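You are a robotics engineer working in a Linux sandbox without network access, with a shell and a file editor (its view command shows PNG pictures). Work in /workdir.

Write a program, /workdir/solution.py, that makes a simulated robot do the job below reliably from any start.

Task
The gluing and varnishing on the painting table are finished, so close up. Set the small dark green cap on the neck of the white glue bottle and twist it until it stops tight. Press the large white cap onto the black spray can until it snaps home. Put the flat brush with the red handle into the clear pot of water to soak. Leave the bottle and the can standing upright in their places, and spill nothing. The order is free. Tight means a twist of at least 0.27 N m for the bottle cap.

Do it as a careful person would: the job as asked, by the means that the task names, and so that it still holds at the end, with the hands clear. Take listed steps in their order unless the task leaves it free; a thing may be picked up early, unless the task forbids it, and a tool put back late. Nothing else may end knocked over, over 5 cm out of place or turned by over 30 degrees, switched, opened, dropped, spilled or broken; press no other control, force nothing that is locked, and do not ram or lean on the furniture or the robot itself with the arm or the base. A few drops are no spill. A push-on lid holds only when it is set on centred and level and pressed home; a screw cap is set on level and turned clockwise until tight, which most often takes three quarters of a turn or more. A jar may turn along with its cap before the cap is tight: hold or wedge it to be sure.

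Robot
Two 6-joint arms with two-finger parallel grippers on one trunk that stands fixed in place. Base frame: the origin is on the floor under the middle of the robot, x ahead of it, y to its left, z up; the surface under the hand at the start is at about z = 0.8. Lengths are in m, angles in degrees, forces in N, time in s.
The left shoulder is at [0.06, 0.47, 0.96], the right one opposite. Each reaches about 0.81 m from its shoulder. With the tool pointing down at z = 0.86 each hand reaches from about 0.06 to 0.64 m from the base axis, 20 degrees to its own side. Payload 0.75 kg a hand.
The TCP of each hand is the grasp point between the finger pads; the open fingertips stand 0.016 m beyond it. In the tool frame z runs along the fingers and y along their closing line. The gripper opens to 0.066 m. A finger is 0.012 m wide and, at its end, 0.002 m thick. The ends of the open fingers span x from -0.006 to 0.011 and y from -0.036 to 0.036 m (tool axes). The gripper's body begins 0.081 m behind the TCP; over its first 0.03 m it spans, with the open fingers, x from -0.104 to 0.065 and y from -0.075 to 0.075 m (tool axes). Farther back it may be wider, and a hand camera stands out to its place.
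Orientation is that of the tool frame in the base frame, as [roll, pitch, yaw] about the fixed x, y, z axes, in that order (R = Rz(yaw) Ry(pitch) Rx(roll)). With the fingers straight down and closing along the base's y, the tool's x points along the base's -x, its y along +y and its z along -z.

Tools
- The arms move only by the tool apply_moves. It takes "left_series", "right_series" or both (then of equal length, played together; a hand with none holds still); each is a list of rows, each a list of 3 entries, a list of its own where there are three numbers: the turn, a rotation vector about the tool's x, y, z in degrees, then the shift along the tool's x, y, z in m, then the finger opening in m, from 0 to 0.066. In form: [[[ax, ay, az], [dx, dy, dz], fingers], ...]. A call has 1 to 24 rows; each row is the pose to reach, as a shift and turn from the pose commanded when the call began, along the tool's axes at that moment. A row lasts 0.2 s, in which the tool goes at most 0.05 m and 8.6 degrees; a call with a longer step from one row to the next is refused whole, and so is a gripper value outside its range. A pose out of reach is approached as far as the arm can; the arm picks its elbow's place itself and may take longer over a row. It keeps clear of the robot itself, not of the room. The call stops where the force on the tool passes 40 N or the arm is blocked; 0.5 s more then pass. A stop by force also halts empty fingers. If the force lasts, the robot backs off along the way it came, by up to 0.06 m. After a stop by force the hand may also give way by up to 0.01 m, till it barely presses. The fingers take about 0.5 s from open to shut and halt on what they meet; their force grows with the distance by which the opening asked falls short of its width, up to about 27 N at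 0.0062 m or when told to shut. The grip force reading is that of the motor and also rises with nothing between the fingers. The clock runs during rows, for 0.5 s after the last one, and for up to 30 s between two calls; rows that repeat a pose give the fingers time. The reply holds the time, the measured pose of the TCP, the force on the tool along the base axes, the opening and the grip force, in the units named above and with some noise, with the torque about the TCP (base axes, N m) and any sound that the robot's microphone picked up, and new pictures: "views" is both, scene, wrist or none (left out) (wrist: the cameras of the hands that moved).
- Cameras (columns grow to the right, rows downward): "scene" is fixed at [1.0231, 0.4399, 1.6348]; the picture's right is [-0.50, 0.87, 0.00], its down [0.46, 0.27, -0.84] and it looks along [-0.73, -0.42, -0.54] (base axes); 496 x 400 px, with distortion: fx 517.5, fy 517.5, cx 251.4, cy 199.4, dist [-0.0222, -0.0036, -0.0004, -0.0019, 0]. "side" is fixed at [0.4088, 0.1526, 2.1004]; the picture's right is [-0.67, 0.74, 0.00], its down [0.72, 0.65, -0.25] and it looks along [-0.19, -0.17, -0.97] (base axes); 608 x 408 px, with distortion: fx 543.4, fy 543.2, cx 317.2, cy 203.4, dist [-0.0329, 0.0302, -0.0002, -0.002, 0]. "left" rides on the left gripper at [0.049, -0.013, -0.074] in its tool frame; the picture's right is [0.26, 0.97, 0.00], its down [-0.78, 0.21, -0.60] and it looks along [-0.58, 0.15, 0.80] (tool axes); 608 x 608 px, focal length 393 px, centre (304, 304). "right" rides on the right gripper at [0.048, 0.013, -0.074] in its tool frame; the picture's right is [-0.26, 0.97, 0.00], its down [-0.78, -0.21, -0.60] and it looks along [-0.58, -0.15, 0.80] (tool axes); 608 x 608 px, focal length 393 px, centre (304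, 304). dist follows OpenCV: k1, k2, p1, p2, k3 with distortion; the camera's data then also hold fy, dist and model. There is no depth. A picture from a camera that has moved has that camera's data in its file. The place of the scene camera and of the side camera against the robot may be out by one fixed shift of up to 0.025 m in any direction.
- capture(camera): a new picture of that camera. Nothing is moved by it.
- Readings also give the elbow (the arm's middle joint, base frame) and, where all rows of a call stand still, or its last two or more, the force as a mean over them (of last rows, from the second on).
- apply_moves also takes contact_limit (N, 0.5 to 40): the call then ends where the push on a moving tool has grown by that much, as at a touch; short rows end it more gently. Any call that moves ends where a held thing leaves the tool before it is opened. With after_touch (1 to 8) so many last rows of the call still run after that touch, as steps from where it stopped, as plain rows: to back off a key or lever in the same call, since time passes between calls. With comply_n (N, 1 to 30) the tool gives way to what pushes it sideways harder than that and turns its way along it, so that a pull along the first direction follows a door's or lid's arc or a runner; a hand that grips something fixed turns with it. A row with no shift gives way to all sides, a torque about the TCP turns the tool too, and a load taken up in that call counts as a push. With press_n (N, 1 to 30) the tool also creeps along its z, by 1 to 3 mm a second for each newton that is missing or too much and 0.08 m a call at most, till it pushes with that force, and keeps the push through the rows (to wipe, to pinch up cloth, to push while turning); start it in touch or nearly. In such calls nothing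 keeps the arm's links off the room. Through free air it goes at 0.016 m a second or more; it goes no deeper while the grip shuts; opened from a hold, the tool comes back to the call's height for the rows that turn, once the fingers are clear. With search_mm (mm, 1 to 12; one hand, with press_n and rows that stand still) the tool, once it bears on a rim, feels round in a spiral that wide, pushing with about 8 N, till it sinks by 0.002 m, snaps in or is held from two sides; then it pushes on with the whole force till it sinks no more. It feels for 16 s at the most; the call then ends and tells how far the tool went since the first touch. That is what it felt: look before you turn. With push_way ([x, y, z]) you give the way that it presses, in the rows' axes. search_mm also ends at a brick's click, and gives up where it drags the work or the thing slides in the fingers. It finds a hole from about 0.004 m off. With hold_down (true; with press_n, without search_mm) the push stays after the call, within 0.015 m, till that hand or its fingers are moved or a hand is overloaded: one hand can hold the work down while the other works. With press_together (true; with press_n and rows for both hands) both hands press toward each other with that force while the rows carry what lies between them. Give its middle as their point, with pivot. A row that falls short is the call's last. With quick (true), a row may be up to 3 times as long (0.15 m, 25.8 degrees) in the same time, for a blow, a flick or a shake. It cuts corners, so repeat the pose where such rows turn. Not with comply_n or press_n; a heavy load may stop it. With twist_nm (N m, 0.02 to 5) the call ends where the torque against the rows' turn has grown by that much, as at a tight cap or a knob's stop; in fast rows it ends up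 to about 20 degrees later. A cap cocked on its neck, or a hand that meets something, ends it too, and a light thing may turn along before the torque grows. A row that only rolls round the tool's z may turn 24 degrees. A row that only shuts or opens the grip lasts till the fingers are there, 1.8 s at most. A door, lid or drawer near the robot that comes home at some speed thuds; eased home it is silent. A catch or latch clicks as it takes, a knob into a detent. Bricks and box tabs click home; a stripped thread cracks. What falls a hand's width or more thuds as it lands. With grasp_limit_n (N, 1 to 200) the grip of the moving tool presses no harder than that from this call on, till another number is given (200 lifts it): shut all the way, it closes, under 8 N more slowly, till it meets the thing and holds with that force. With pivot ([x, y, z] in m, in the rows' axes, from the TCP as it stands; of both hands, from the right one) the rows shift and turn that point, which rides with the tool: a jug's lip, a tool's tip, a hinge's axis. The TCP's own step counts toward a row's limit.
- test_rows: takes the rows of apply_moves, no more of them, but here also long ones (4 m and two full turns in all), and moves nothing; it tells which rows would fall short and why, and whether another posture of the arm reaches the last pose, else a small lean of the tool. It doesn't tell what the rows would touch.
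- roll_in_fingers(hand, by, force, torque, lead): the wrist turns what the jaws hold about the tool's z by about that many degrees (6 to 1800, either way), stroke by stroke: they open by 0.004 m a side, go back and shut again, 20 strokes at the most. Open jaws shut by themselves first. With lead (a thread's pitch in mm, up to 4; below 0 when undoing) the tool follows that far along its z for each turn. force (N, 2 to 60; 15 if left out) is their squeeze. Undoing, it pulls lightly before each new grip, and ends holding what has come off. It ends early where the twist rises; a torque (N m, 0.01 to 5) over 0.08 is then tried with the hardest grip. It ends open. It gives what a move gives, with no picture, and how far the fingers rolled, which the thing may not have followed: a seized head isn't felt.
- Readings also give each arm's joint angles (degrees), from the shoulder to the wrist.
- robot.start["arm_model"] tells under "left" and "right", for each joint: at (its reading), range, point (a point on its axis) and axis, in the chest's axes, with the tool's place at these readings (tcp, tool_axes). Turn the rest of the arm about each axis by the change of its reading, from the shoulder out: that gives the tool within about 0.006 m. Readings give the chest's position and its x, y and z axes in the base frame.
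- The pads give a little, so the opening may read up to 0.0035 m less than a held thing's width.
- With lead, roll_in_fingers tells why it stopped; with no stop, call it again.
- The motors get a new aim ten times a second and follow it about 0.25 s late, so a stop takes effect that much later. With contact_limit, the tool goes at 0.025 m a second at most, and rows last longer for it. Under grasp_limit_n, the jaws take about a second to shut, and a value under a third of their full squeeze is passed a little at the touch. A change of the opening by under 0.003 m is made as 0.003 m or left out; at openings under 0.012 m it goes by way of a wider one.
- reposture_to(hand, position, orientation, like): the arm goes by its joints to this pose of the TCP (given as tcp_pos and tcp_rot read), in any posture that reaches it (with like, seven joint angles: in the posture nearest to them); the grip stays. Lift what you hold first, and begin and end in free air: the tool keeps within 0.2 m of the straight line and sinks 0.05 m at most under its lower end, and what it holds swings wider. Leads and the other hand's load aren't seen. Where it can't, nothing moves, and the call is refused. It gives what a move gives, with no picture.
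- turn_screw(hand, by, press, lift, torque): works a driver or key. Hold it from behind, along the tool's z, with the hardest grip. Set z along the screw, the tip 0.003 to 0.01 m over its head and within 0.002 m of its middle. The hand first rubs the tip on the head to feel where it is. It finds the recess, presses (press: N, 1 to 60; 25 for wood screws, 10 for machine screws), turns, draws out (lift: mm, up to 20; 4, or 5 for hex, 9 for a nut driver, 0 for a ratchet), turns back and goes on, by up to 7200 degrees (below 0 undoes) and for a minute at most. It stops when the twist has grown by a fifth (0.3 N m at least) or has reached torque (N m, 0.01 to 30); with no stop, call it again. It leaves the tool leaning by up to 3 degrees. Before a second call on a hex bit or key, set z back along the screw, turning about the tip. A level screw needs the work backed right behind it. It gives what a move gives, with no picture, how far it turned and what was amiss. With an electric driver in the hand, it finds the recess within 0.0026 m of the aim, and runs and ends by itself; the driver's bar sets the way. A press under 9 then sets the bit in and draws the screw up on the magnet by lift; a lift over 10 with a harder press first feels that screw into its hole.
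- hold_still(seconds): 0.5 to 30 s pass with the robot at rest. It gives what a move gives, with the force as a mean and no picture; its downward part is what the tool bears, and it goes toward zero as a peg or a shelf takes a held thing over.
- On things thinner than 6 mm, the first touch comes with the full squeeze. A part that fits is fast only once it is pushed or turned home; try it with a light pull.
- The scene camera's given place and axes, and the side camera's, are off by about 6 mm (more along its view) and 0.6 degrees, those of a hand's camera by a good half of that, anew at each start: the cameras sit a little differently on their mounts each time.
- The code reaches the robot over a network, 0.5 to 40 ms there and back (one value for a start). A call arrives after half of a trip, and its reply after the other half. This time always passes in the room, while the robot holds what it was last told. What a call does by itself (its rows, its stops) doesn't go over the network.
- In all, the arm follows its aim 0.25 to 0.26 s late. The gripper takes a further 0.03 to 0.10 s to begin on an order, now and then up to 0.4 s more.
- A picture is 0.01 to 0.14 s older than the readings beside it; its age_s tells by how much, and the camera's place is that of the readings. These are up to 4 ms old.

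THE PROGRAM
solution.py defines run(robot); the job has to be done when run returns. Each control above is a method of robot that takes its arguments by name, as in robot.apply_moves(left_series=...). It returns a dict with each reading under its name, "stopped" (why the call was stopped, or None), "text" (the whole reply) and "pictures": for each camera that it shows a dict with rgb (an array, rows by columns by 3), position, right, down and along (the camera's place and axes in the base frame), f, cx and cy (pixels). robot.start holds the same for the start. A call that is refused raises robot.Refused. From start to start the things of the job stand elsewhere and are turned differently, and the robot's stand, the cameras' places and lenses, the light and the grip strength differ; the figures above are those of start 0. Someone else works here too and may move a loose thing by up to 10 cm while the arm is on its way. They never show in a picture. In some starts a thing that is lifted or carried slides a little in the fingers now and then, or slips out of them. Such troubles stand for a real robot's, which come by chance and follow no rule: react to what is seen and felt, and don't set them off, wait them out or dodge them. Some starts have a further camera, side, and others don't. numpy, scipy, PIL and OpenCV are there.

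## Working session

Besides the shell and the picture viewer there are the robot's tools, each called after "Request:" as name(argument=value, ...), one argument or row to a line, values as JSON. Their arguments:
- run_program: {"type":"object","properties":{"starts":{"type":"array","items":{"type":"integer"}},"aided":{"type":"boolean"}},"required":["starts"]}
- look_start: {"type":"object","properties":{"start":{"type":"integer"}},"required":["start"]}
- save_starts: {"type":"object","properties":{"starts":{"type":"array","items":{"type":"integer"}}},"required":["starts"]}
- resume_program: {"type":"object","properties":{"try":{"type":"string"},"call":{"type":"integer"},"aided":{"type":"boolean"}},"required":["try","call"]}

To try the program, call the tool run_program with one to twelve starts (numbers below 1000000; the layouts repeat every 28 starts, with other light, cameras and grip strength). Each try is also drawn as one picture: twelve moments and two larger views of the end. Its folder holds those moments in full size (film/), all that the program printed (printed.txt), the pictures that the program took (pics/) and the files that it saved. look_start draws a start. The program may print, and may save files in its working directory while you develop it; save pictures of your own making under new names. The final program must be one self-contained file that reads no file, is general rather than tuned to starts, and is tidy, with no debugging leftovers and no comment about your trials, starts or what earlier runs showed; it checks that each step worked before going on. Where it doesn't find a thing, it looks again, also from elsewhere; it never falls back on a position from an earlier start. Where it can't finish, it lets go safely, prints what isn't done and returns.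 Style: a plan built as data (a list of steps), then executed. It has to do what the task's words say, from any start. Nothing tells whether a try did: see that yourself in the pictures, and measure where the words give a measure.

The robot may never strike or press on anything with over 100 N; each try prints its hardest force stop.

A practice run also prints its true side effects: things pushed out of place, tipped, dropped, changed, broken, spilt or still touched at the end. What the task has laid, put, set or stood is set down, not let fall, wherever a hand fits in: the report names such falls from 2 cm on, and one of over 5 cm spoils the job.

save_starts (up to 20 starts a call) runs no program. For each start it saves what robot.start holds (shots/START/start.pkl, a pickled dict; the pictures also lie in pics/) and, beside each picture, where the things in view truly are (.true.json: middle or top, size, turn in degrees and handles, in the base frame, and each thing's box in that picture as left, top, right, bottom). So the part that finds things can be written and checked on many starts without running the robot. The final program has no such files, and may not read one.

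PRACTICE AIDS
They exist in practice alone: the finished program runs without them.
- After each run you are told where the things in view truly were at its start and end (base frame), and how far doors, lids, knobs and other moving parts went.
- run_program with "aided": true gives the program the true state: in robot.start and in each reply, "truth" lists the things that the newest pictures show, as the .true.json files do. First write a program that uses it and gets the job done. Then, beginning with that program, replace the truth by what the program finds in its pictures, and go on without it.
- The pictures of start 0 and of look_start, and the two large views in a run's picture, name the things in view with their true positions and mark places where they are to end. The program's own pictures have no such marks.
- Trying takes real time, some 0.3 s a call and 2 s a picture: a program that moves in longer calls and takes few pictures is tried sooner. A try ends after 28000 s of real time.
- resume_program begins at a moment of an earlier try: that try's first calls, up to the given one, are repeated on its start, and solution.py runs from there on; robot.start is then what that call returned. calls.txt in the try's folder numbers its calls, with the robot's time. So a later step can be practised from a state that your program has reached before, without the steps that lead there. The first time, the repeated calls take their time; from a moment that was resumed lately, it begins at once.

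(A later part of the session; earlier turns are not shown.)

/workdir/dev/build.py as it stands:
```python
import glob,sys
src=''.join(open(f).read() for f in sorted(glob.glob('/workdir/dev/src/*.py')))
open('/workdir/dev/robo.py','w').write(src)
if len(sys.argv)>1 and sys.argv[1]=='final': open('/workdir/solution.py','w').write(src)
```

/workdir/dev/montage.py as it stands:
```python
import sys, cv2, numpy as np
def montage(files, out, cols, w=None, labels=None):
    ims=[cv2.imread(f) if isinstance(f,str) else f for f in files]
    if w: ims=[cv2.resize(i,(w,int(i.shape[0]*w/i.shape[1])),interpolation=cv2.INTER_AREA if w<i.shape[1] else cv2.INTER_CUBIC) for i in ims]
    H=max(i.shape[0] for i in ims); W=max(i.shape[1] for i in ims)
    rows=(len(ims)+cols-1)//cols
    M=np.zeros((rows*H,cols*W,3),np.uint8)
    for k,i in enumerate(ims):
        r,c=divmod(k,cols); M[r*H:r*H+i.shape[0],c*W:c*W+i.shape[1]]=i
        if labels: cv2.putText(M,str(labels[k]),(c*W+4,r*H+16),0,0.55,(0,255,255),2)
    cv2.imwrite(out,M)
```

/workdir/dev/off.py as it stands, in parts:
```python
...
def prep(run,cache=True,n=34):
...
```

```bash
cd /workdir; cat dev/src/1_geometry.py dev/src/2_arm.py
```

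```text
"""Close up the painting table: cap the spray can and the glue bottle, and put the brush to soak.

The hand cameras survey the table, which also calibrates both arms. Each thing is then found by
fitting its outline to the pictures, and looked at again from close by before it is touched.
Lengths are in metres, angles in degrees, forces in newtons.
"""
from copy import copy
from dataclasses import dataclass
from itertools import combinations

import cv2
import numpy as np
from scipy.spatial import cKDTree
from scipy.spatial.transform import Rotation

TABLE = 0.8
UP = np.array([0.0, 0.0, 1.0])


class Trouble(Exception):
    """A step did not work."""


# ---------------------------------------------------------------- geometry

def unit(v):
    return v / np.maximum(np.linalg.norm(v, axis=-1, keepdims=True), 1e-12)


def turn(axis, degrees):
    """Rotation matrices about the x, y or z axis."""
    angle = np.radians(degrees)
    k = 'xyz'.index(axis)
    i, j = (k + 1) % 3, (k + 2) % 3
    R = np.zeros(np.shape(angle) + (3, 3))
    R[..., k, k] = 1
    R[..., i, i] = R[..., j, j] = np.cos(angle)
    R[..., j, i], R[..., i, j] = np.sin(angle), -np.sin(angle)
    return R


def from_rotvec(v):
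    return Rotation.from_rotvec(v, degrees=True).as_matrix()


def to_rotvec(R):
    return Rotation.from_matrix(R).as_rotvec(degrees=True)


def swing(a, b):
    """The least rotation that takes direction a to direction b."""
    return Rotation.align_vectors([b], [a])[0].as_matrix()


def angle_between(a, b):
    return np.degrees(np.arccos(np.clip(unit(a) @ unit(b), -1, 1)))


def bearing(v):
    return np.degrees(np.arctan2(v[1], v[0]))


def pointing(heading, tilt=0.0, roll=0.0):
    """Tool axes: fingers down, leant by tilt toward heading, then rolled about themselves."""
    return turn('z', heading) @ turn('y', 180 - tilt) @ turn('z', roll)


class Pose:
    """A place p with axes R; both may have a leading batch axis."""

    def __init__(self, p=(0, 0, 0), R=np.eye(3)):
        self.p, self.R = np.array(p, float), np.array(R, float)

    @property
    def axis(self):
        return self.R[..., 2]

    def __call__(self, points):
        """Take an array of points from this frame into its parent."""
        return np.asarray(points) @ self.R.swapaxes(-1, -2) + self.p[..., None, :]

    def __matmul__(self, other):
        return Pose(self.p + self.R @ other.p, self.R @ other.R)

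    def inverse(self):
        return Pose(-self.R.T @ self.p, self.R.T)

    def shifted(self, shift):
        return Pose(self.p + shift, self.R)

    def nudged(self, six):
        """Shift and turn along the pose's own axes."""
        return self @ Pose(six[:3], from_rotvec(six[3:]))

    def offset_to(self, other):
        """The shift and turn, along the pose's own axes, that lead to another pose."""
        step = self.inverse() @ other
        return np.r_[step.p, to_rotvec(step.R)]


def jacobian(function, x, step=1e-3):
    value = function(x)
    return value, np.stack([(function(x + d) - value) / step for d in np.eye(len(x)) * step], -1)


def robust_step(x, residual, slope, scale, noise):
    """One Gauss-Newton step that ignores residuals far over scale; x has a unit normal prior."""
    weight = 1 / (1 + (residual / scale) ** 2) ** 2 / noise ** 2
    normal = slope.T @ (slope * weight[:, None]) + np.eye(len(x))
    return x - np.linalg.solve(normal, slope.T @ (weight * residual) + x)


def block(near, far, spacing=0.009):
    """Points on a solid between two rectangles, each given as (x0, x1, y0, y1, z)."""
    near, far = np.array(near), np.array(far)
    span = np.maximum(near[[1, 3]] - near[[0, 2]], far[[1, 3]] - far[[0, 2]])
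    counts = np.ceil(np.abs(np.r_[span, far[4] - near[4]]) / spacing).astype(int) + 1
    grid = np.stack(np.meshgrid(*[np.linspace(0, 1, n) for n in counts]), -1).reshape(-1, 3)
    u, v, w = grid[((grid == 0) | (grid == 1)).any(1)].T
    x0, x1, y0, y1, z = (near + w[:, None] * (far - near)).T
    return np.c_[x0 + u * (x1 - x0), y0 + v * (y1 - y0), z]


# ---------------------------------------------------------------- the arms

UPPER_ARM, ELBOW_OFFSET, FOREARM, HAND_LENGTH = 0.3, 0.06, 0.3, 0.1997
LINK_RADIUS = 0.04
JOINT_LOW = np.array([-170, -98, 8, -165, -98, -165])
JOINT_HIGH = np.array([170, 65, 172, 165, 120, 165])
FRICTION_BAND = np.array([0.04, 0.85, 0.2, 0.08, 0.2, 0.06])  # how far a joint trails its command
WRIST_TO_TOOL = turn('y', 90)
FULLY_OPEN = 0.066
PLATFORM_EDGE, PLATFORM_TOP = 0.21, 0.835

# The hand in its tool frame: finger rail, motor, the two cameras and the wrist.
HAND_BODY = np.vstack([block((*face, z0), (*face, z1), 0.012) for face, z0, z1 in [
    ((-0.017, 0.021, -0.076, 0.076), -0.097, -0.073),
    ((-0.040, 0.018, -0.020, 0.020), -0.135, -0.097),
    ((-0.115, -0.060, -0.023, 0.023), -0.140, -0.095),
    ((0.042, 0.063, -0.027, 0.027), -0.093, -0.070),
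    ((-0.022, 0.022, -0.022, 0.022), -0.200, -0.135)]])
# One finger, with its pad in the plane y = 0.
FINGER_BASE = (-0.021, 0.021, 0.0, 0.032)
FINGER = np.vstack([block((*FINGER_BASE, -0.05), (-0.003, 0.007, 0.0, 0.002, 0.016)),
                    block((*FINGER_BASE, -0.073), (*FINGER_BASE, -0.05), 0.012)])
FINGER_OUTLINE = np.array([[13.7, 15.45, -15.2], [7.4, 2.1, 16.0], [7.4, 0.07, 16.0],
                           [-2.3, -0.04, 15.85], [-17.15, 4.05, -25.2]]) / 1000
PAD_MIDDLE = np.array([0.0025, 0.0, 0.0])


def both_fingers(points, opening):
    """Points of one finger, placed on both sides of the jaws."""
    one = points + [0, opening / 2, 0]
    return [one, one * [1, -1, 1]]


class Arm:
    """One arm. Its joint angles q are the true ones: the readings plus the calibrated offsets."""

    def __init__(self, robot, name):
        self.robot, self.name = robot, name
        self.side = 1 if name == 'left' else -1
        self.shoulder = np.array([0.06, 0.47 * self.side, 0.96])
        self.offsets = np.zeros(6)
        self.opening = FULLY_OPEN
        self.held = self.hold = None  # the thing in the jaws and its pose in the tool frame
        self.read(robot.start)
        self.command = self.reading
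        self.slack = np.zeros(6)  # where each command stands within its joint's friction band
        self.camera_as_read = self.frames(self.reading)[0].inverse() @ camera_pose(
            robot.start['pictures'][name])
        self.camera = self.camera_as_read

    # Kinematics

    def frames(self, q):
        """The tool's pose, the elbow and the wrist centre at these joint angles."""
        q = np.moveaxis(np.asarray(q, float), -1, 0)
        waist = turn('z', -self.side * q[0])
        elbow = self.shoulder + waist @ turn('y', q[1]) @ [ELBOW_OFFSET, 0, UPPER_ARM]
        forearm = waist @ turn('y', q[1] + q[2] - 90)
        wrist = elbow + FOREARM * forearm[..., 0]
        R = (forearm @ turn('x', -self.side * q[3]) @ turn('y', q[4])
             @ turn('x', -self.side * q[5]) @ WRIST_TO_TOOL)
        return Pose(wrist + HAND_LENGTH * R[..., 2], R), elbow, wrist

    def solve(self, pose, near=None):
        """Joint angles for a pose, with the wrist bent the way that is nearer to near, or None."""
        near = [0, 0, 0, 0, 90, 0] if near is None else near
        x, y, z = pose.p - HAND_LENGTH * pose.axis - self.shoulder
        upper, kink = np.hypot(UPPER_ARM, ELBOW_OFFSET), np.arctan2(ELBOW_OFFSET, UPPER_ARM)
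        cosine = (x * x + y * y + z * z - upper ** 2 - FOREARM ** 2) / (2 * upper * FOREARM)
        if abs(cosine) > 0.97:
            return None
        bend = np.arccos(cosine)
        lean = np.arctan2(np.hypot(x, y), z) - np.arctan2(
            FOREARM * np.sin(bend), upper + FOREARM * cosine)
        waist, shoulder, elbow = np.degrees([np.arctan2(y, x), lean - kink, bend + kink])
        M = (turn('z', waist) @ turn('y', shoulder + elbow - 90)).T @ pose.R @ WRIST_TO_TOOL.T
        choices = [np.r_[waist, shoulder, elbow, np.degrees([
            np.arctan2(s * M[1, 0], -s * M[2, 0]), s * np.arccos(np.clip(M[0, 0], -1, 1)),
            np.arctan2(s * M[0, 1], s * M[0, 2])])] for s in (1, -1)]
        choices = np.array(choices) * [-self.side, 1, 1, -self.side, 1, -self.side]
        q = min(choices, key=lambda q: np.abs(q - near)[3:5].sum())
        return q if np.all(q >= JOINT_LOW) and np.all(q <= JOINT_HIGH) else None

    def sharpen(self, q, pose):
        """Refine coarse joint readings with the finer reading of the tool's pose."""
        weight = np.array([2e4, 2e4, 2e4, 30, 30, 30])
        error, slope = jacobian(lambda a: weight * pose.offset_to(self.frames(a)[0]), q)
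        return q - np.linalg.solve(slope.T @ slope + 30 * np.eye(6), slope.T @ error)

    def line(self, start, goal, spacing=0.01):
        """Joint angles along a straight move from posture start to pose goal, or None."""
        origin = self.frames(start)[0]
        six = origin.offset_to(goal)
        count = int(max(np.linalg.norm(six[:3]) / spacing, np.linalg.norm(six[3:]) / 3)) + 1
        path = [start]
        for k in range(1, count + 1):
            q = self.solve(origin.nudged(six * k / count), path[-1])
            if q is None or np.abs(q - path[-1]).max() > 25:
                return None
            path.append(q)

    def hand_points(self, opening):
        return np.vstack([HAND_BODY, *both_fingers(FINGER, opening)])

    def link_points(self, q):
        """Points along the middle of the upper arm and the forearm."""
        _, elbow, wrist = self.frames(q)
        share = np.linspace(0, 1, 12)[:, None]
        elbow, wrist = elbow[..., None, :], wrist[..., None, :]
        return np.concatenate([elbow + share * (end - elbow) for end in (self.shoulder, wrist)], -2)

    # Readings

    def read(self, reply):
        def get(key):
            return np.array(reply[f'{self.name}_{key}'], float)
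        R = Rotation.from_euler('xyz', get('tcp_rot'), degrees=True).as_matrix()
        self.reading = self.sharpen(np.delete(get('joint angles'), 2), Pose(get('tcp_pos'), R))
        self.width = float(get('gripper_width'))
        self.force, self.moment = get('wrist_force'), get('moment')

    @property
    def q(self):
        return self.reading + self.offsets

    @property
    def pose(self):
        return self.frames(self.q)[0]

    # Motion

    def play(self, commands, **options):
        """Send up to 24 joint commands as rows; tell why the call stopped, if it did."""
        base = self.frames(self.command)[0]
        steps = [base.offset_to(self.frames(command)[0]) for command in commands]
        rows = [[six[3:].tolist(), six[:3].tolist(), self.opening] for six in steps]
        lag_before = self.command - self.reading
        reply = self.robot.apply_moves(**{f'{self.name}_series': rows}, **options)
        self.read(reply)
        lag = lag_before if reply['stopped'] else np.clip(commands[-1] - self.reading, -3, 3)
        self.command = self.reading + lag
        self.slack = np.clip(self.slack + lag - lag_before, -FRICTION_BAND, FRICTION_BAND)
        return reply['stopped']

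    def follow(self, path, pace=1.0, **options):
        """Move along a path of postures, easing in and out and leading each joint's friction."""
        path = np.vstack([self.q, path[1:]])
        tool = self.frames(path)[0]
        turned = np.linalg.norm(to_rotvec(tool.R[:-1].swapaxes(1, 2) @ tool.R[1:]), axis=1)
        moved = np.linalg.norm(np.diff(tool.p, axis=0), axis=1)
        swung = np.abs(np.diff(path, axis=0)).max(1)
        rows = np.max([moved / 0.018, turned / 4.2, swung / 5], axis=0) / pace
        rows = np.r_[0, np.cumsum(rows + 1e-9)]
        phase = np.linspace(0, 1, int(rows[-1]) + 2)
        marks = rows[-1] * (phase - 0.6 * np.sin(2 * np.pi * phase) / (2 * np.pi))
        postures = np.stack([np.interp(marks, rows, joint) for joint in path.T], 1)
        commands, slack = [], self.slack
        for previous, q in zip(postures, postures[1:]):
            slack = np.clip(slack + 8 * (q - previous), -FRICTION_BAND, FRICTION_BAND)
            commands.append(self.command + q - self.q + slack - self.slack)
        for first in range(0, len(commands), 24):
            stopped = self.play(commands[first:first + 24], **options)
            if stopped:
                return stopped
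        return None

    def slide(self, goal, pace=1.0, **options):
        """Move straight to a pose; tell why the move stopped, if it did."""
        path = self.line(self.q, goal)
        if path is None:
            raise Trouble(f'the {self.name} arm cannot make the move')
        return self.follow(path, pace, **options)

    def reach(self, goal, pace=1.0, tolerance=0.002):
        """Move straight to a pose through free air and settle there.

        The big joints stick too much for fine moves, so the wrist takes out the last sideways
        error, with a little roll to and fro that works it loose.
        """
        for attempt in range(3):
            if attempt and np.linalg.norm(goal.p - self.pose.p) < 0.002:
                break
            if self.slide(goal, pace):
                raise Trouble(f'the {self.name} hand met something')
        for _ in range(4):
            pose, _, wrist = self.frames(self.q)
            if np.linalg.norm(np.cross(goal.p - pose.p, pose.axis)) < tolerance:
                break
            R = swing(pose.axis, unit(goal.p - wrist)) @ pose.R
            q = self.solve(Pose(wrist + HAND_LENGTH * R[:, 2], R), self.q)
            if q is not None:
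                self.follow([self.q, q + [0, 0, 0, 0, 0, 3.5], q])

    def jaws(self, opening, **options):
        self.opening = opening
        self.play([self.command] * 3, **options)


class Obstacles:
    """What an arm has to keep clear of: points on things and on the other arm, and the furniture."""

    def __init__(self, arm, clouds, other):
        self.arm = arm
        self.solids = cKDTree(np.vstack([other.pose(other.hand_points(other.opening)), *clouds]))
        self.links = cKDTree(other.link_points(other.q))

    def gaps(self, points):
        """Each point's distance from the nearest obstacle, up to 0.1."""
        return np.minimum(self.solids.query(points, distance_upper_bound=0.1)[0],
                          self.links.query(points, distance_upper_bound=0.15)[0] - LINK_RADIUS
                          ).clip(None, 0.1)

    @staticmethod
    def headroom(points):
        """Each point's distance from the table top and from the robot's platform."""
        beyond = np.maximum(points[..., [0, 2]] - [PLATFORM_EDGE, PLATFORM_TOP], 0)
        return np.minimum(points[..., 2] - TABLE, np.linalg.norm(beyond, axis=-1))

    def clearance(self, path, opening=None, load=None):
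        """The least room that arm, hand and load have anywhere on a path of postures.

        The fingers and the load may go down to the table.
        """
        arm, path = self.arm, np.atleast_2d(path)
        tool = arm.frames(path)[0]
        local = arm.hand_points(arm.opening if opening is None else opening)
        hand = tool(local if load is None else np.vstack([local, load]))
        links = arm.link_points(path)
        return min(self.gaps(hand).min(), self.gaps(links).min() - LINK_RADIUS,
                   self.headroom(hand[:, :len(HAND_BODY)]).min(),
                   self.headroom(hand).min() + 0.03,
                   self.headroom(links).min() - LINK_RADIUS)

    def route(self, goal, load=None):
        """A path of postures from the present one to goal that keeps well clear."""
        arm = self.arm
        start = arm.q
        margin = min(0.04, *(0.8 * self.clearance(q, load=load) for q in (start, goal)))

        def leg(a, b):
            path = np.linspace(a, b, int(np.abs(b - a).max() / 3) + 2)
            clear = all(self.clearance(part, load=load) >= margin for part in (path[::5], path))
            return path if clear else None

        def raised(q, rise, inward):
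            """The posture with the arm lifted at the shoulder and folded a little."""
            return np.clip(q + [0, -rise - inward, inward, 0, rise, 0], JOINT_LOW, JOINT_HIGH)

        middle = (start + goal) / 2
        detours = [[]] + [[raised(q, rise, inward) for q in ends]
                          for rise in (8, 16, 28, 40) for inward in (0, 20)
                          for ends in ([middle], [start, goal])]
        for detour in detours:
            stops, legs = [start, *detour, goal], []
            for a, b in zip(stops, stops[1:]):
                legs.append(leg(a, b))
                if legs[-1] is None:
                    break
            else:
                return np.vstack(legs)
        raise Trouble(f'the {arm.name} arm has no clear way')


def camera_pose(picture):
    axes = np.array([picture['right'], picture['down'], picture['along']], float).T
    return Pose(picture['position'], Rotation.from_matrix(axes).as_matrix())
```

```bash
cd /workdir; cat dev/src/3_vision.py dev/src/4_calibration.py dev/src/5_things.py
```

```text
# ---------------------------------------------------------------- pictures

class View:
    """A picture from a hand camera, placed by the arm's calibration."""

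    def __init__(self, arm, picture):
        self.arm, self.opening = arm, arm.width
        self.rgb = picture['rgb']
        self.image = cv2.GaussianBlur(self.rgb.astype(np.float32), (0, 0), 0.8)
        self.focal, self.centre = picture['f'], np.array([picture['cx'], picture['cy']]) - 0.5
        tool = camera_pose(picture) @ arm.camera_as_read.inverse()
        self.reading = arm.sharpen(arm.reading, tool)
        self.free = np.ones(self.rgb.shape[:2], np.uint8)  # pixels that the hand does not cover

    @property
    def tool(self):
        return self.arm.frames(self.reading + self.arm.offsets)[0]

    @property
    def pose(self):
        return self.tool @ self.arm.camera

    def project(self, points, frame=Pose()):
        """Pixels of points that are given in a frame."""
        local = (self.pose.inverse() @ frame)(points)
        return local[..., :2] / np.maximum(local[..., 2:], 0.01) * self.focal + self.centre

    def rays(self, pixels):
        """Unit directions through pixels, in the camera's axes."""
        return unit(np.c_[(pixels - self.centre) / self.focal, np.ones(len(pixels))])

    def cover(self, points, frame):
        """Rule out the part of the picture that a convex body hides."""
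        hull = cv2.convexHull(self.project(points, frame).clip(-5000, 5000).astype(np.int32))
        cv2.fillConvexPoly(self.free, hull, 0)
        cv2.polylines(self.free, [hull], True, 0, 8)

    def look_up(self, image, pixels):
        """An image's values at pixels; 0 beyond its border."""
        column, row = np.moveaxis(np.rint(pixels).astype(int), -1, 0)
        inside = (column > 2) & (row > 2) & (column < image.shape[1] - 3) & (row < image.shape[0] - 3)
        return image[row * inside, column * inside] * inside

    def edges(self, pixels, normals, reach):
        """Distance along each normal to the best edge within reach, and that edge's contrast."""
        steps = np.arange(-reach - 2, reach + 3)
        lines = pixels[:, None] + normals[:, None] * steps[:, None]
        sideways = normals[:, None, ::-1] * [1, -1]
        profile = sum(cv2.remap(self.image, (lines + k * sideways).astype(np.float32), None,
                                cv2.INTER_LINEAR, borderMode=cv2.BORDER_REPLICATE)
                      for k in (-1.5, 0, 1.5)) / 3
        slope = np.linalg.norm(profile[:, 2:] - profile[:, :-2], axis=2)
        before, here, after = slope[:, :-2], slope[:, 1:-1], slope[:, 2:]
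        peaks = here * (here >= before) * (here >= after) * self.look_up(self.free, lines[:, 2:-2])
        best = np.argmax(np.sqrt(peaks) * np.exp(-0.5 * (steps[2:-2] / reach) ** 2), axis=1)
        a, b, c, contrast = (v[np.arange(len(best)), best] for v in (before, here, after, peaks))
        return best - reach + (c - a) / np.maximum(4 * b - 2 * a - 2 * c, 1e-6), contrast


def fit_outline(outline, place, freedoms, views, reaches):
    """Move a model until its outline lies on the edges in the views.

    outline(eye) gives points and tangents in the model's frame; place(x) gives the model's pose
    for x, in standard deviations. Returns the pose and the share of the outline that has an edge.
    """
    x = np.zeros(freedoms)
    pose, support = place(x), 0.0
    for reach in reaches:
        nearby = [place(x + d) for d in np.eye(freedoms) * 1e-3]
        gaps, slopes, count = [], [], 0
        for view in views:
            points, tangents = outline((pose.inverse() @ view.pose).p)
            pixels = view.project(points, pose)
            seen = view.look_up(view.free, pixels) > 0
            if seen.sum() < 8:
                continue
            points, pixels = points[seen], pixels[seen]
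            along = unit(view.project(points + 1e-4 * tangents[seen], pose) - pixels)
            normals = along[:, ::-1] * [1, -1]
            gap, contrast = view.edges(pixels, normals, reach)
            slope = np.stack([((view.project(points, other) - pixels) * normals).sum(1) / 1e-3
                              for other in nearby], 1)
            gaps.append(gap[contrast > 4])
            slopes.append(slope[contrast > 4])
            count += len(gap)
        if not count:
            return pose, 0.0
        gaps, slopes, start = np.concatenate(gaps), np.vstack(slopes), x
        for scale in (1.0, 0.6, 0.4):
            x = robust_step(x, slopes @ (x - start) - gaps, slopes, scale * reach, 1 + reach / 3)
        pose, support = place(x), np.sum(np.abs(gaps) < 1.2) / count
    return pose, support


def polyline(corners, spacing):
    """Points and tangents along a chain of corners."""
    pieces = []
    for a, b in zip(corners, corners[1:]):
        count = int(np.linalg.norm(b - a) / spacing) + 1
        share = (np.arange(count)[:, None] + 0.5) / count
        pieces.append(np.c_[a + share * (b - a), np.tile(unit(b - a), (count, 1))])
    pieces = np.vstack(pieces)
    return pieces[:, :3], pieces[:, 3:]


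# ---------------------------------------------------------------- calibration

def calibrate_camera(arm, views):
    """Find the camera's place on the hand from the open fingers, which stay sharp in a mean picture."""
    mean = copy(views[0])
    mean.image, mean.free = np.mean([v.image for v in views], 0), np.ones_like(mean.free)
    sides = [polyline(corners, 0.0012) for corners in both_fingers(FINGER_OUTLINE, FULLY_OPEN)]
    outline = [np.vstack(parts) for parts in zip(*sides)]
    spread = np.array([0.004, 0.004, 0.004, 0.5, 0.5, 0.5])
    camera, tool = mean.pose, mean.tool

    def fit(guess):
        def place(x):
            return camera @ camera.nudged((guess + x) * spread).inverse() @ tool
        return fit_outline(lambda eye: outline, place, 6, [mean], (20, 12, 8, 5, 3))

    fingers, support = max((fit(sign * d) for d in np.eye(6)[:3] for sign in (1, -1)),
                           key=lambda found: found[1])
    if support < 0.8:
        raise Trouble(f'the {arm.name} camera does not show its fingers')
    arm.camera = fingers.inverse() @ camera


def features(view):
    """Rays, descriptors and 'lies on wood' flags of a view's feature points."""
    grey = cv2.cvtColor(view.rgb, cv2.COLOR_RGB2GRAY)
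    sift = cv2.SIFT_create(1500, contrastThreshold=0.012, enable_precise_upscale=True)
    keys, descriptors = sift.detectAndCompute(grey, view.free)
    if len(keys) < 2:
        return np.zeros((2, 3)), np.zeros((2, 128)), np.zeros(2, bool)
    pixels = np.array([key.pt for key in keys])
    red, _, blue = cv2.blur(view.image, (11, 11))[tuple(pixels[:, ::-1].astype(int).T)].T
    return (view.rays(pixels), np.sqrt(descriptors / descriptors.sum(1, keepdims=True)),
            (red > 1.15 * blue) & (red > 70))


def match(a, b):
    """Index pairs of descriptors that are clearly each other's best match."""
    likeness = a @ b.T
    best = likeness.argmax(1)
    second, first = np.partition(likeness, -2, axis=1)[:, -2:].T
    good = (1 - first < 0.56 * (1 - second)) & (likeness.argmax(0)[best] == np.arange(len(a)))
    return np.nonzero(good)[0], best[good]


def calibrate_joints(arms, views):
    """Find the joint offsets at which all views agree with each other and with the table's plane."""
    found = [features(view) for view in views]
    rows = []
    for i, j in combinations(range(len(views)), 2):
        if np.linalg.norm(views[i].pose.p - views[j].pose.p) > 0.03:
            (rays_a, a, wood_a), (rays_b, b, wood_b) = found[i], found[j]
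            m, n = match(a, b)
            if len(m) >= 10:
                pairs = np.c_[np.full((len(m), 2), (i, j)), rays_a[m], rays_b[n], wood_a[m] & wood_b[n]]
                rows.append(pairs[::len(m) // 120 + 1])
    if len(rows) < len(views):
        raise Trouble('the pictures have too little in common')
    rows = np.vstack(rows)
    (first, second), wood = rows[:, :2].T.astype(int), rows[:, 8] > 0
    spread = np.array([0.7, 0.7, 0.7, 2.5, 2.5, 2.5])

    def errors(x):
        """Pixel distances from the epipolar lines, and along them for points on the table."""
        for arm, offsets in zip(arms, x.reshape(2, 6)):
            arm.offsets = offsets * spread
        poses = [view.pose for view in views]
        p, R = np.array([c.p for c in poses]), np.array([c.R for c in poses])
        a = np.einsum('nij,nj->ni', R[first], rows[:, 2:5])
        b = np.einsum('nij,nj->ni', R[second], rows[:, 5:8])
        baseline = unit(p[second] - p[first])
        normal_a, normal_b = np.cross(baseline, a), np.cross(baseline, b)
        across = (normal_a * b).sum(1) / np.sqrt((normal_a ** 2 + normal_b ** 2).sum(1))
        hits = p[first] + a * ((TABLE - p[first, 2]) / np.minimum(a[:, 2], -0.05))[:, None]
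        along = (np.cross(unit(hits - p[second]), b) * unit(normal_b)).sum(1)
        return np.r_[across, 0.7 * along[wood]] * views[0].focal

    x = np.zeros(12)
    for scale in (32, 24, 16, 12, 8, 6, 4, 3, 2, 1.4, 1, 0.7, 0.5, 0.5, 0.5):
        x = robust_step(x, *jacobian(errors, x), scale, max(scale, 1.5))
    if np.mean(np.abs(errors(x)[:len(rows)]) < 1) < 0.4:
        raise Trouble('the pictures do not agree with each other')


# ---------------------------------------------------------------- the things

class Round:
    """A round thing about its z axis. Profile and rings are (radius, height) pairs in mm."""

    def __init__(self, profile, rings, clear=False):
        self.profile, self.rings = np.array(profile) / 1000, np.array(rings) / 1000
        self.clear = clear
        self.radius, self.height = self.profile.max(0)
        section = np.vstack([[0, 0], self.profile, [0, self.height]])
        line = polyline(np.insert(section, 1, 0, axis=1), 0.006)[0]
        self.points = np.vstack([self.circle(r, z, 0.006)[0]
                                 for r, z in np.vstack([line[:, ::2], self.profile])])

    @staticmethod
    def circle(radius, height, spacing):
        angle = np.linspace(0, 2 * np.pi, int(2 * np.pi * radius / spacing) + 4, endpoint=False)
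        c, s = np.cos(angle), np.sin(angle)
        return np.c_[radius * c, radius * s, height + 0 * c], np.c_[-s, c, 0 * c]

    def radius_at(self, height):
        return np.interp(height, self.profile[:, 1], self.profile[:, 0], left=0, right=0)

    def outline(self, eye):
        """Points and tangents of the rings and of the silhouette, as far as the eye sees them."""
        parts = [self.circle(r, z, 0.003) for r, z in self.rings]
        wall, way = polyline(np.insert(self.profile, 1, 0, axis=1), 0.003)
        graze = (wall[:, 0] + way[:, 0] / way[:, 2] * (eye[2] - wall[:, 2])) / np.hypot(*eye[:2])
        keep = np.abs(graze) < 0.9
        for side in (1, -1):
            R = turn('z', bearing(eye) + side * np.degrees(np.arccos(graze[keep])))
            parts.append([np.einsum('nij,nj->ni', R, v[keep]) for v in (wall, way)])
        points, tangents = (np.vstack(v) for v in zip(*parts))
        if self.clear:
            return points, tangents
        sight = points[:, None] + unit(eye - points)[:, None] * np.geomspace(0.002, 0.2, 20)[:, None]
        hidden = np.hypot(sight[..., 0], sight[..., 1]) < self.radius_at(sight[..., 2]) - 0.0004
        return points[~hidden.any(1)], tangents[~hidden.any(1)]


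SHAPES = {
    'bottle': Round([(27, 0), (27, 95), (12, 140), (12, 157)],
                    [(27, 0), (27, 77), (27, 88), (12, 157)]),
    'bottle cap': Round([(15, 0), (15, 18)], [(15, 0), (15, 18)]),
    'can': Round([(32, 0), (32, 188), (29, 190), (20, 207), (14, 210), (14, 214), (6.5, 216),
                  (6.5, 229)], [(32, 0), (32, 188), (14, 214), (6.5, 229)]),
    'can cap': Round([(33, 0), (31.8, 20), (31.8, 54)], [(33, 0), (31.8, 54)]),
    'pot': Round([(46, 0), (46, 95), (42, 104), (42, 120)], [(46, 0), (46, 40), (42, 120)], True),
}
```

```bash
cd /workdir; cat solution.py; cat dev/data.py dev/off.py dev/ev1.py
```

```text
import sys,time; sys.path.insert(0,'/workdir/dev')
from robo import *
from harness import Proxy
def run(robot):
    r=Proxy(robot); L,R=Arm(r,'left'),Arm(r,'right')
    for a in (L,R):
        q=a.solve(Pose([.36,.4*a.side,1.0],pointing(-90*a.side,0,0))); a.follow([a.q,a.solve(Pose([.36,.4*a.side,1.12],pointing(-90*a.side,0,0))),q])
        for w in (.066,.05,.03,.014,0):
            a.jaws(w); r.capture(camera=a.name); r.say(a.name,w,a.width)
    r.save()
import pickle,glob,json,numpy as np,cv2,os
def load(run):
    """list of (entry with latest readings, cam, picture dict with rgb)"""
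    log=pickle.load(open(run+'/log.pkl','rb')); files=sorted(glob.glob(run+'/pics/*.png')); out=[]; last=None
    byc={c:[f for f in files if f.endswith('_'+c+'.png')] for c in('left','right','scene','side')}
    for e in log:
        if 'left_tcp_pos' in e: last=e
        for c,p in e['pictures'].items():
            f=byc[c].pop(0); p=dict(p); p['rgb']=cv2.imread(f)[...,::-1].copy(); p['file']=f; p['truth']=e.get('truth'); p['n']=e['n']
            out.append((last,c,p))
    truth={}
    for e in log:
        for t in e.get('truth') or []: truth.setdefault(t['name'],t)
    start=dict(log[0]); start['pictures']={c:p for l,c,p in out if p['n']==0}
    return start,out,truth
from robo import *
import robo
from data import *
import time
np.set_printoptions(precision=2,suppress=True,linewidth=200)
def cover(v):
    for f in both_fingers(FINGER[FINGER[:,2]>-.06],v.opening): v.cover(f,v.tool)
def prep(run,cache=True,n=34):
    start,P,T=load(run)
    class Rb: pass
    Rb.start=start
    arms={h:Arm(Rb,h) for h in('left','right')}; V=[]
    for l,c,p in P:
        if c in arms and p['n']<=n:
            arms[c].read(l); V.append(View(arms[c],p)); V[-1].file=p['file']
    f=run+'/cal2.pkl'
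    if cache and os.path.exists(f):
        for a,(o,p,R) in zip(arms.values(),pickle.load(open(f,'rb'))): a.offsets=o; a.camera=Pose(p,R)
        for v in V: cover(v)
    else:
        for a in arms.values(): calibrate_camera(a,[v for v in V if v.arm is a])
        for v in V: cover(v)
        calibrate_joints(list(arms.values()),V)
        pickle.dump([(a.offsets,a.camera.p,a.camera.R) for a in arms.values()],open(f,'wb'))
    return arms,V,T
if __name__=='__main__':
    import sys
    for run in sys.argv[1:]:
        t=time.time(); arms,V,T=prep(run,False); print(run,time.time()-t,*[a.offsets for a in arms.values()])
from off import *
from montage import montage
import sys
NM={'bottle':'glue bottle','bottle cap':'bottle cap','can':'spray can','can cap':'spray can cap','pot':'brush pot'}
def draw(v,sh,pose,z=4,size=None,dots=True):
    pts,_=sh.outline((pose.inverse()@v.pose).p); uv=v.project(pts,pose); c=(uv.min(0)+uv.max(0))/2; s=size or int((uv.max(0)-uv.min(0)).max()/2+12)
    z=440/(2*s); M=np.array([[z,0,220-c[0]*z],[0,z,220-c[1]*z]]); im=cv2.warpAffine(v.rgb[...,::-1],M,(440,440),flags=cv2.INTER_CUBIC)
    if dots:
      for u,f in zip(uv,v.look_up(v.free,uv)): cv2.circle(im,tuple(int(k) for k in np.rint((u*z+M[:,2])*8)),8,(0,0,255) if f else (255,0,0),-1,cv2.LINE_AA,3)
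    return im
if __name__=='__main__':
  ims=[]
  for run in sys.argv[2:]:
    arms,V,T=prep(run); print(run)
    for n,tn in NM.items():
        sh=SHAPES[n]; p=np.array([*T[tn]['centre'][:2],TABLE]); o=[]
        for vs in (V,[v for v in V if v.arm.name=='left'],[v for v in V if v.arm.name=='right']):
            pose,sup=fit_outline(sh.outline,lambda x:Pose(p+x*[.005,.005,.003]),3,vs,(6,4,3,2)); o+=[(pose.p-p)*1e3,round(sup,2)]
            if vs is V: P=pose
        print('  %-10s'%n,*o)
        if n==sys.argv[1]:
            vs=sorted(V,key=lambda v:-v.look_up(v.free,v.project(sh.points,P)).mean()**3/np.linalg.norm(v.pose.p-p))[:4]
            ims+=[draw(v,sh,P) for v in vs]
  montage(ims[:12],'../view/a.png',4)
```

View /workdir/start0/pics/000_scene.png

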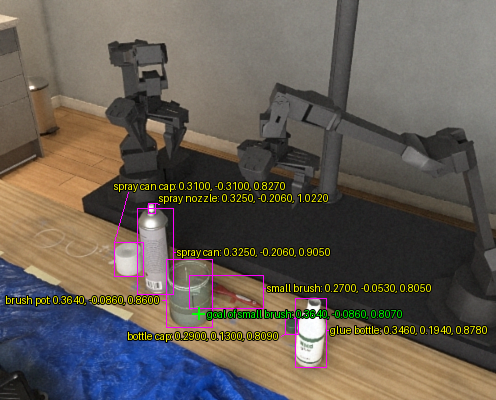

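```bash
cd /workdir/dev; cat montage.py; python build.py; ls ../runs/015_start4 ../runs/015_start4/pics; python - <<'E'
from off import *
from montage import montage
arms,V,T=prep('../runs/015_start4')
montage([cv2.resize(v.rgb[...,::-1],(400,400),interpolation=cv2.INTER_AREA) for v in V],'../view/a.png',4)
print(T)
E
```

```text
import sys, cv2, numpy as np
def montage(files, out, cols, w=None, labels=None):
    ims=[cv2.imread(f) if isinstance(f,str) else f for f in files]
    if w: ims=[cv2.resize(i,(w,int(i.shape[0]*w/i.shape[1])),interpolation=cv2.INTER_AREA if w<i.shape[1] else cv2.INTER_CUBIC) for i in ims]
    H=max(i.shape[0] for i in ims); W=max(i.shape[1] for i in ims)
    rows=(len(ims)+cols-1)//cols
    M=np.zeros((rows*H,cols*W,3),np.uint8)
    for k,i in enumerate(ims):
        r,c=divmod(k,cols); M[r*H:r*H+i.shape[0],c*W:c*W+i.shape[1]]=i
        if labels: cv2.putText(M,str(labels[k]),(c*W+4,r*H+16),0,0.55,(0,255,255),2)
    cv2.imwrite(out,M)
../runs/015_start4:
cal2.pkl
calls.txt
dev.txt
film
film.png
log.pkl
pics
printed.txt
solution.py

../runs/015_start4/pics:
000_left.json
000_left.png
000_right.json
000_right.png
000_scene.json
000_scene.png
000_side.json
000_side.png
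004_left.json
004_left.png
006_left.json
006_left.png
008_left.json
008_left.png
011_left.json
011_left.png
013_left.json
013_left.png
019_left.json
019_left.png
021_left.json
021_left.png
024_right.json
024_right.png
026_right.json
026_right.png
029_right.json
029_right.png
031_right.json
031_right.png
034_right.json
034_right.png
040_right.json
040_right.png
042_right.json
042_right.png
{'glue bottle': {'name': 'glue bottle', 'centre': [0.4, 0.054, 0.878], 'size': [0.054, 0.054, 0.157], 'yaw': -131.0, 'tilt': 0, 'foot_top_z': [0.8, 0.957]}, 'spray can': {'name': 'spray can', 'centre': [0.468, -0.268, 0.905], 'size': [0.064, 0.064, 0.21], 'yaw': 172.0, 'tilt': 0, 'foot_top_z': [0.8, 1.01]}, 'small brush': {'name': 'small brush', 'centre': [0.292, -0.032, 0.805], 'size': [0.192, 0.025, 0.01], 'yaw': -67.0, 'tilt': 0, 'foot_top_z': [0.8, 0.81]}, 'brush pot': {'name': 'brush pot', 'centre': [0.452, -0.129, 0.86], 'size': [0.094, 0.092, 0.12], 'yaw': -79.0, 'tilt': 0, 'foot_top_z': [0.8, 0.92]}, 'spray nozzle': {'name': 'spray nozzle', 'centre': [0.468, -0.268, 1.022], 'moves': 'slides', 'axis': [0.0, 0.0, -1.0], 'now': -0.0, 'shut_open': [0.0, 0.003]}, 'spray can cap': {'name': 'spray can cap', 'centre': [0.36, -0.31, 0.827], 'size': [0.067, 0.066, 0.054], 'yaw': -90.0, 'tilt': 0, 'foot_top_z': [0.8, 0.854]}, 'bottle cap': {'name': 'bottle cap', 'centre': [0.34, 0.13, 0.809], 'size': [0.03, 0.03, 0.018], 'yaw': -90.0, 'tilt': 0, 'foot_top_z': [0.8, 0.818]}}
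```

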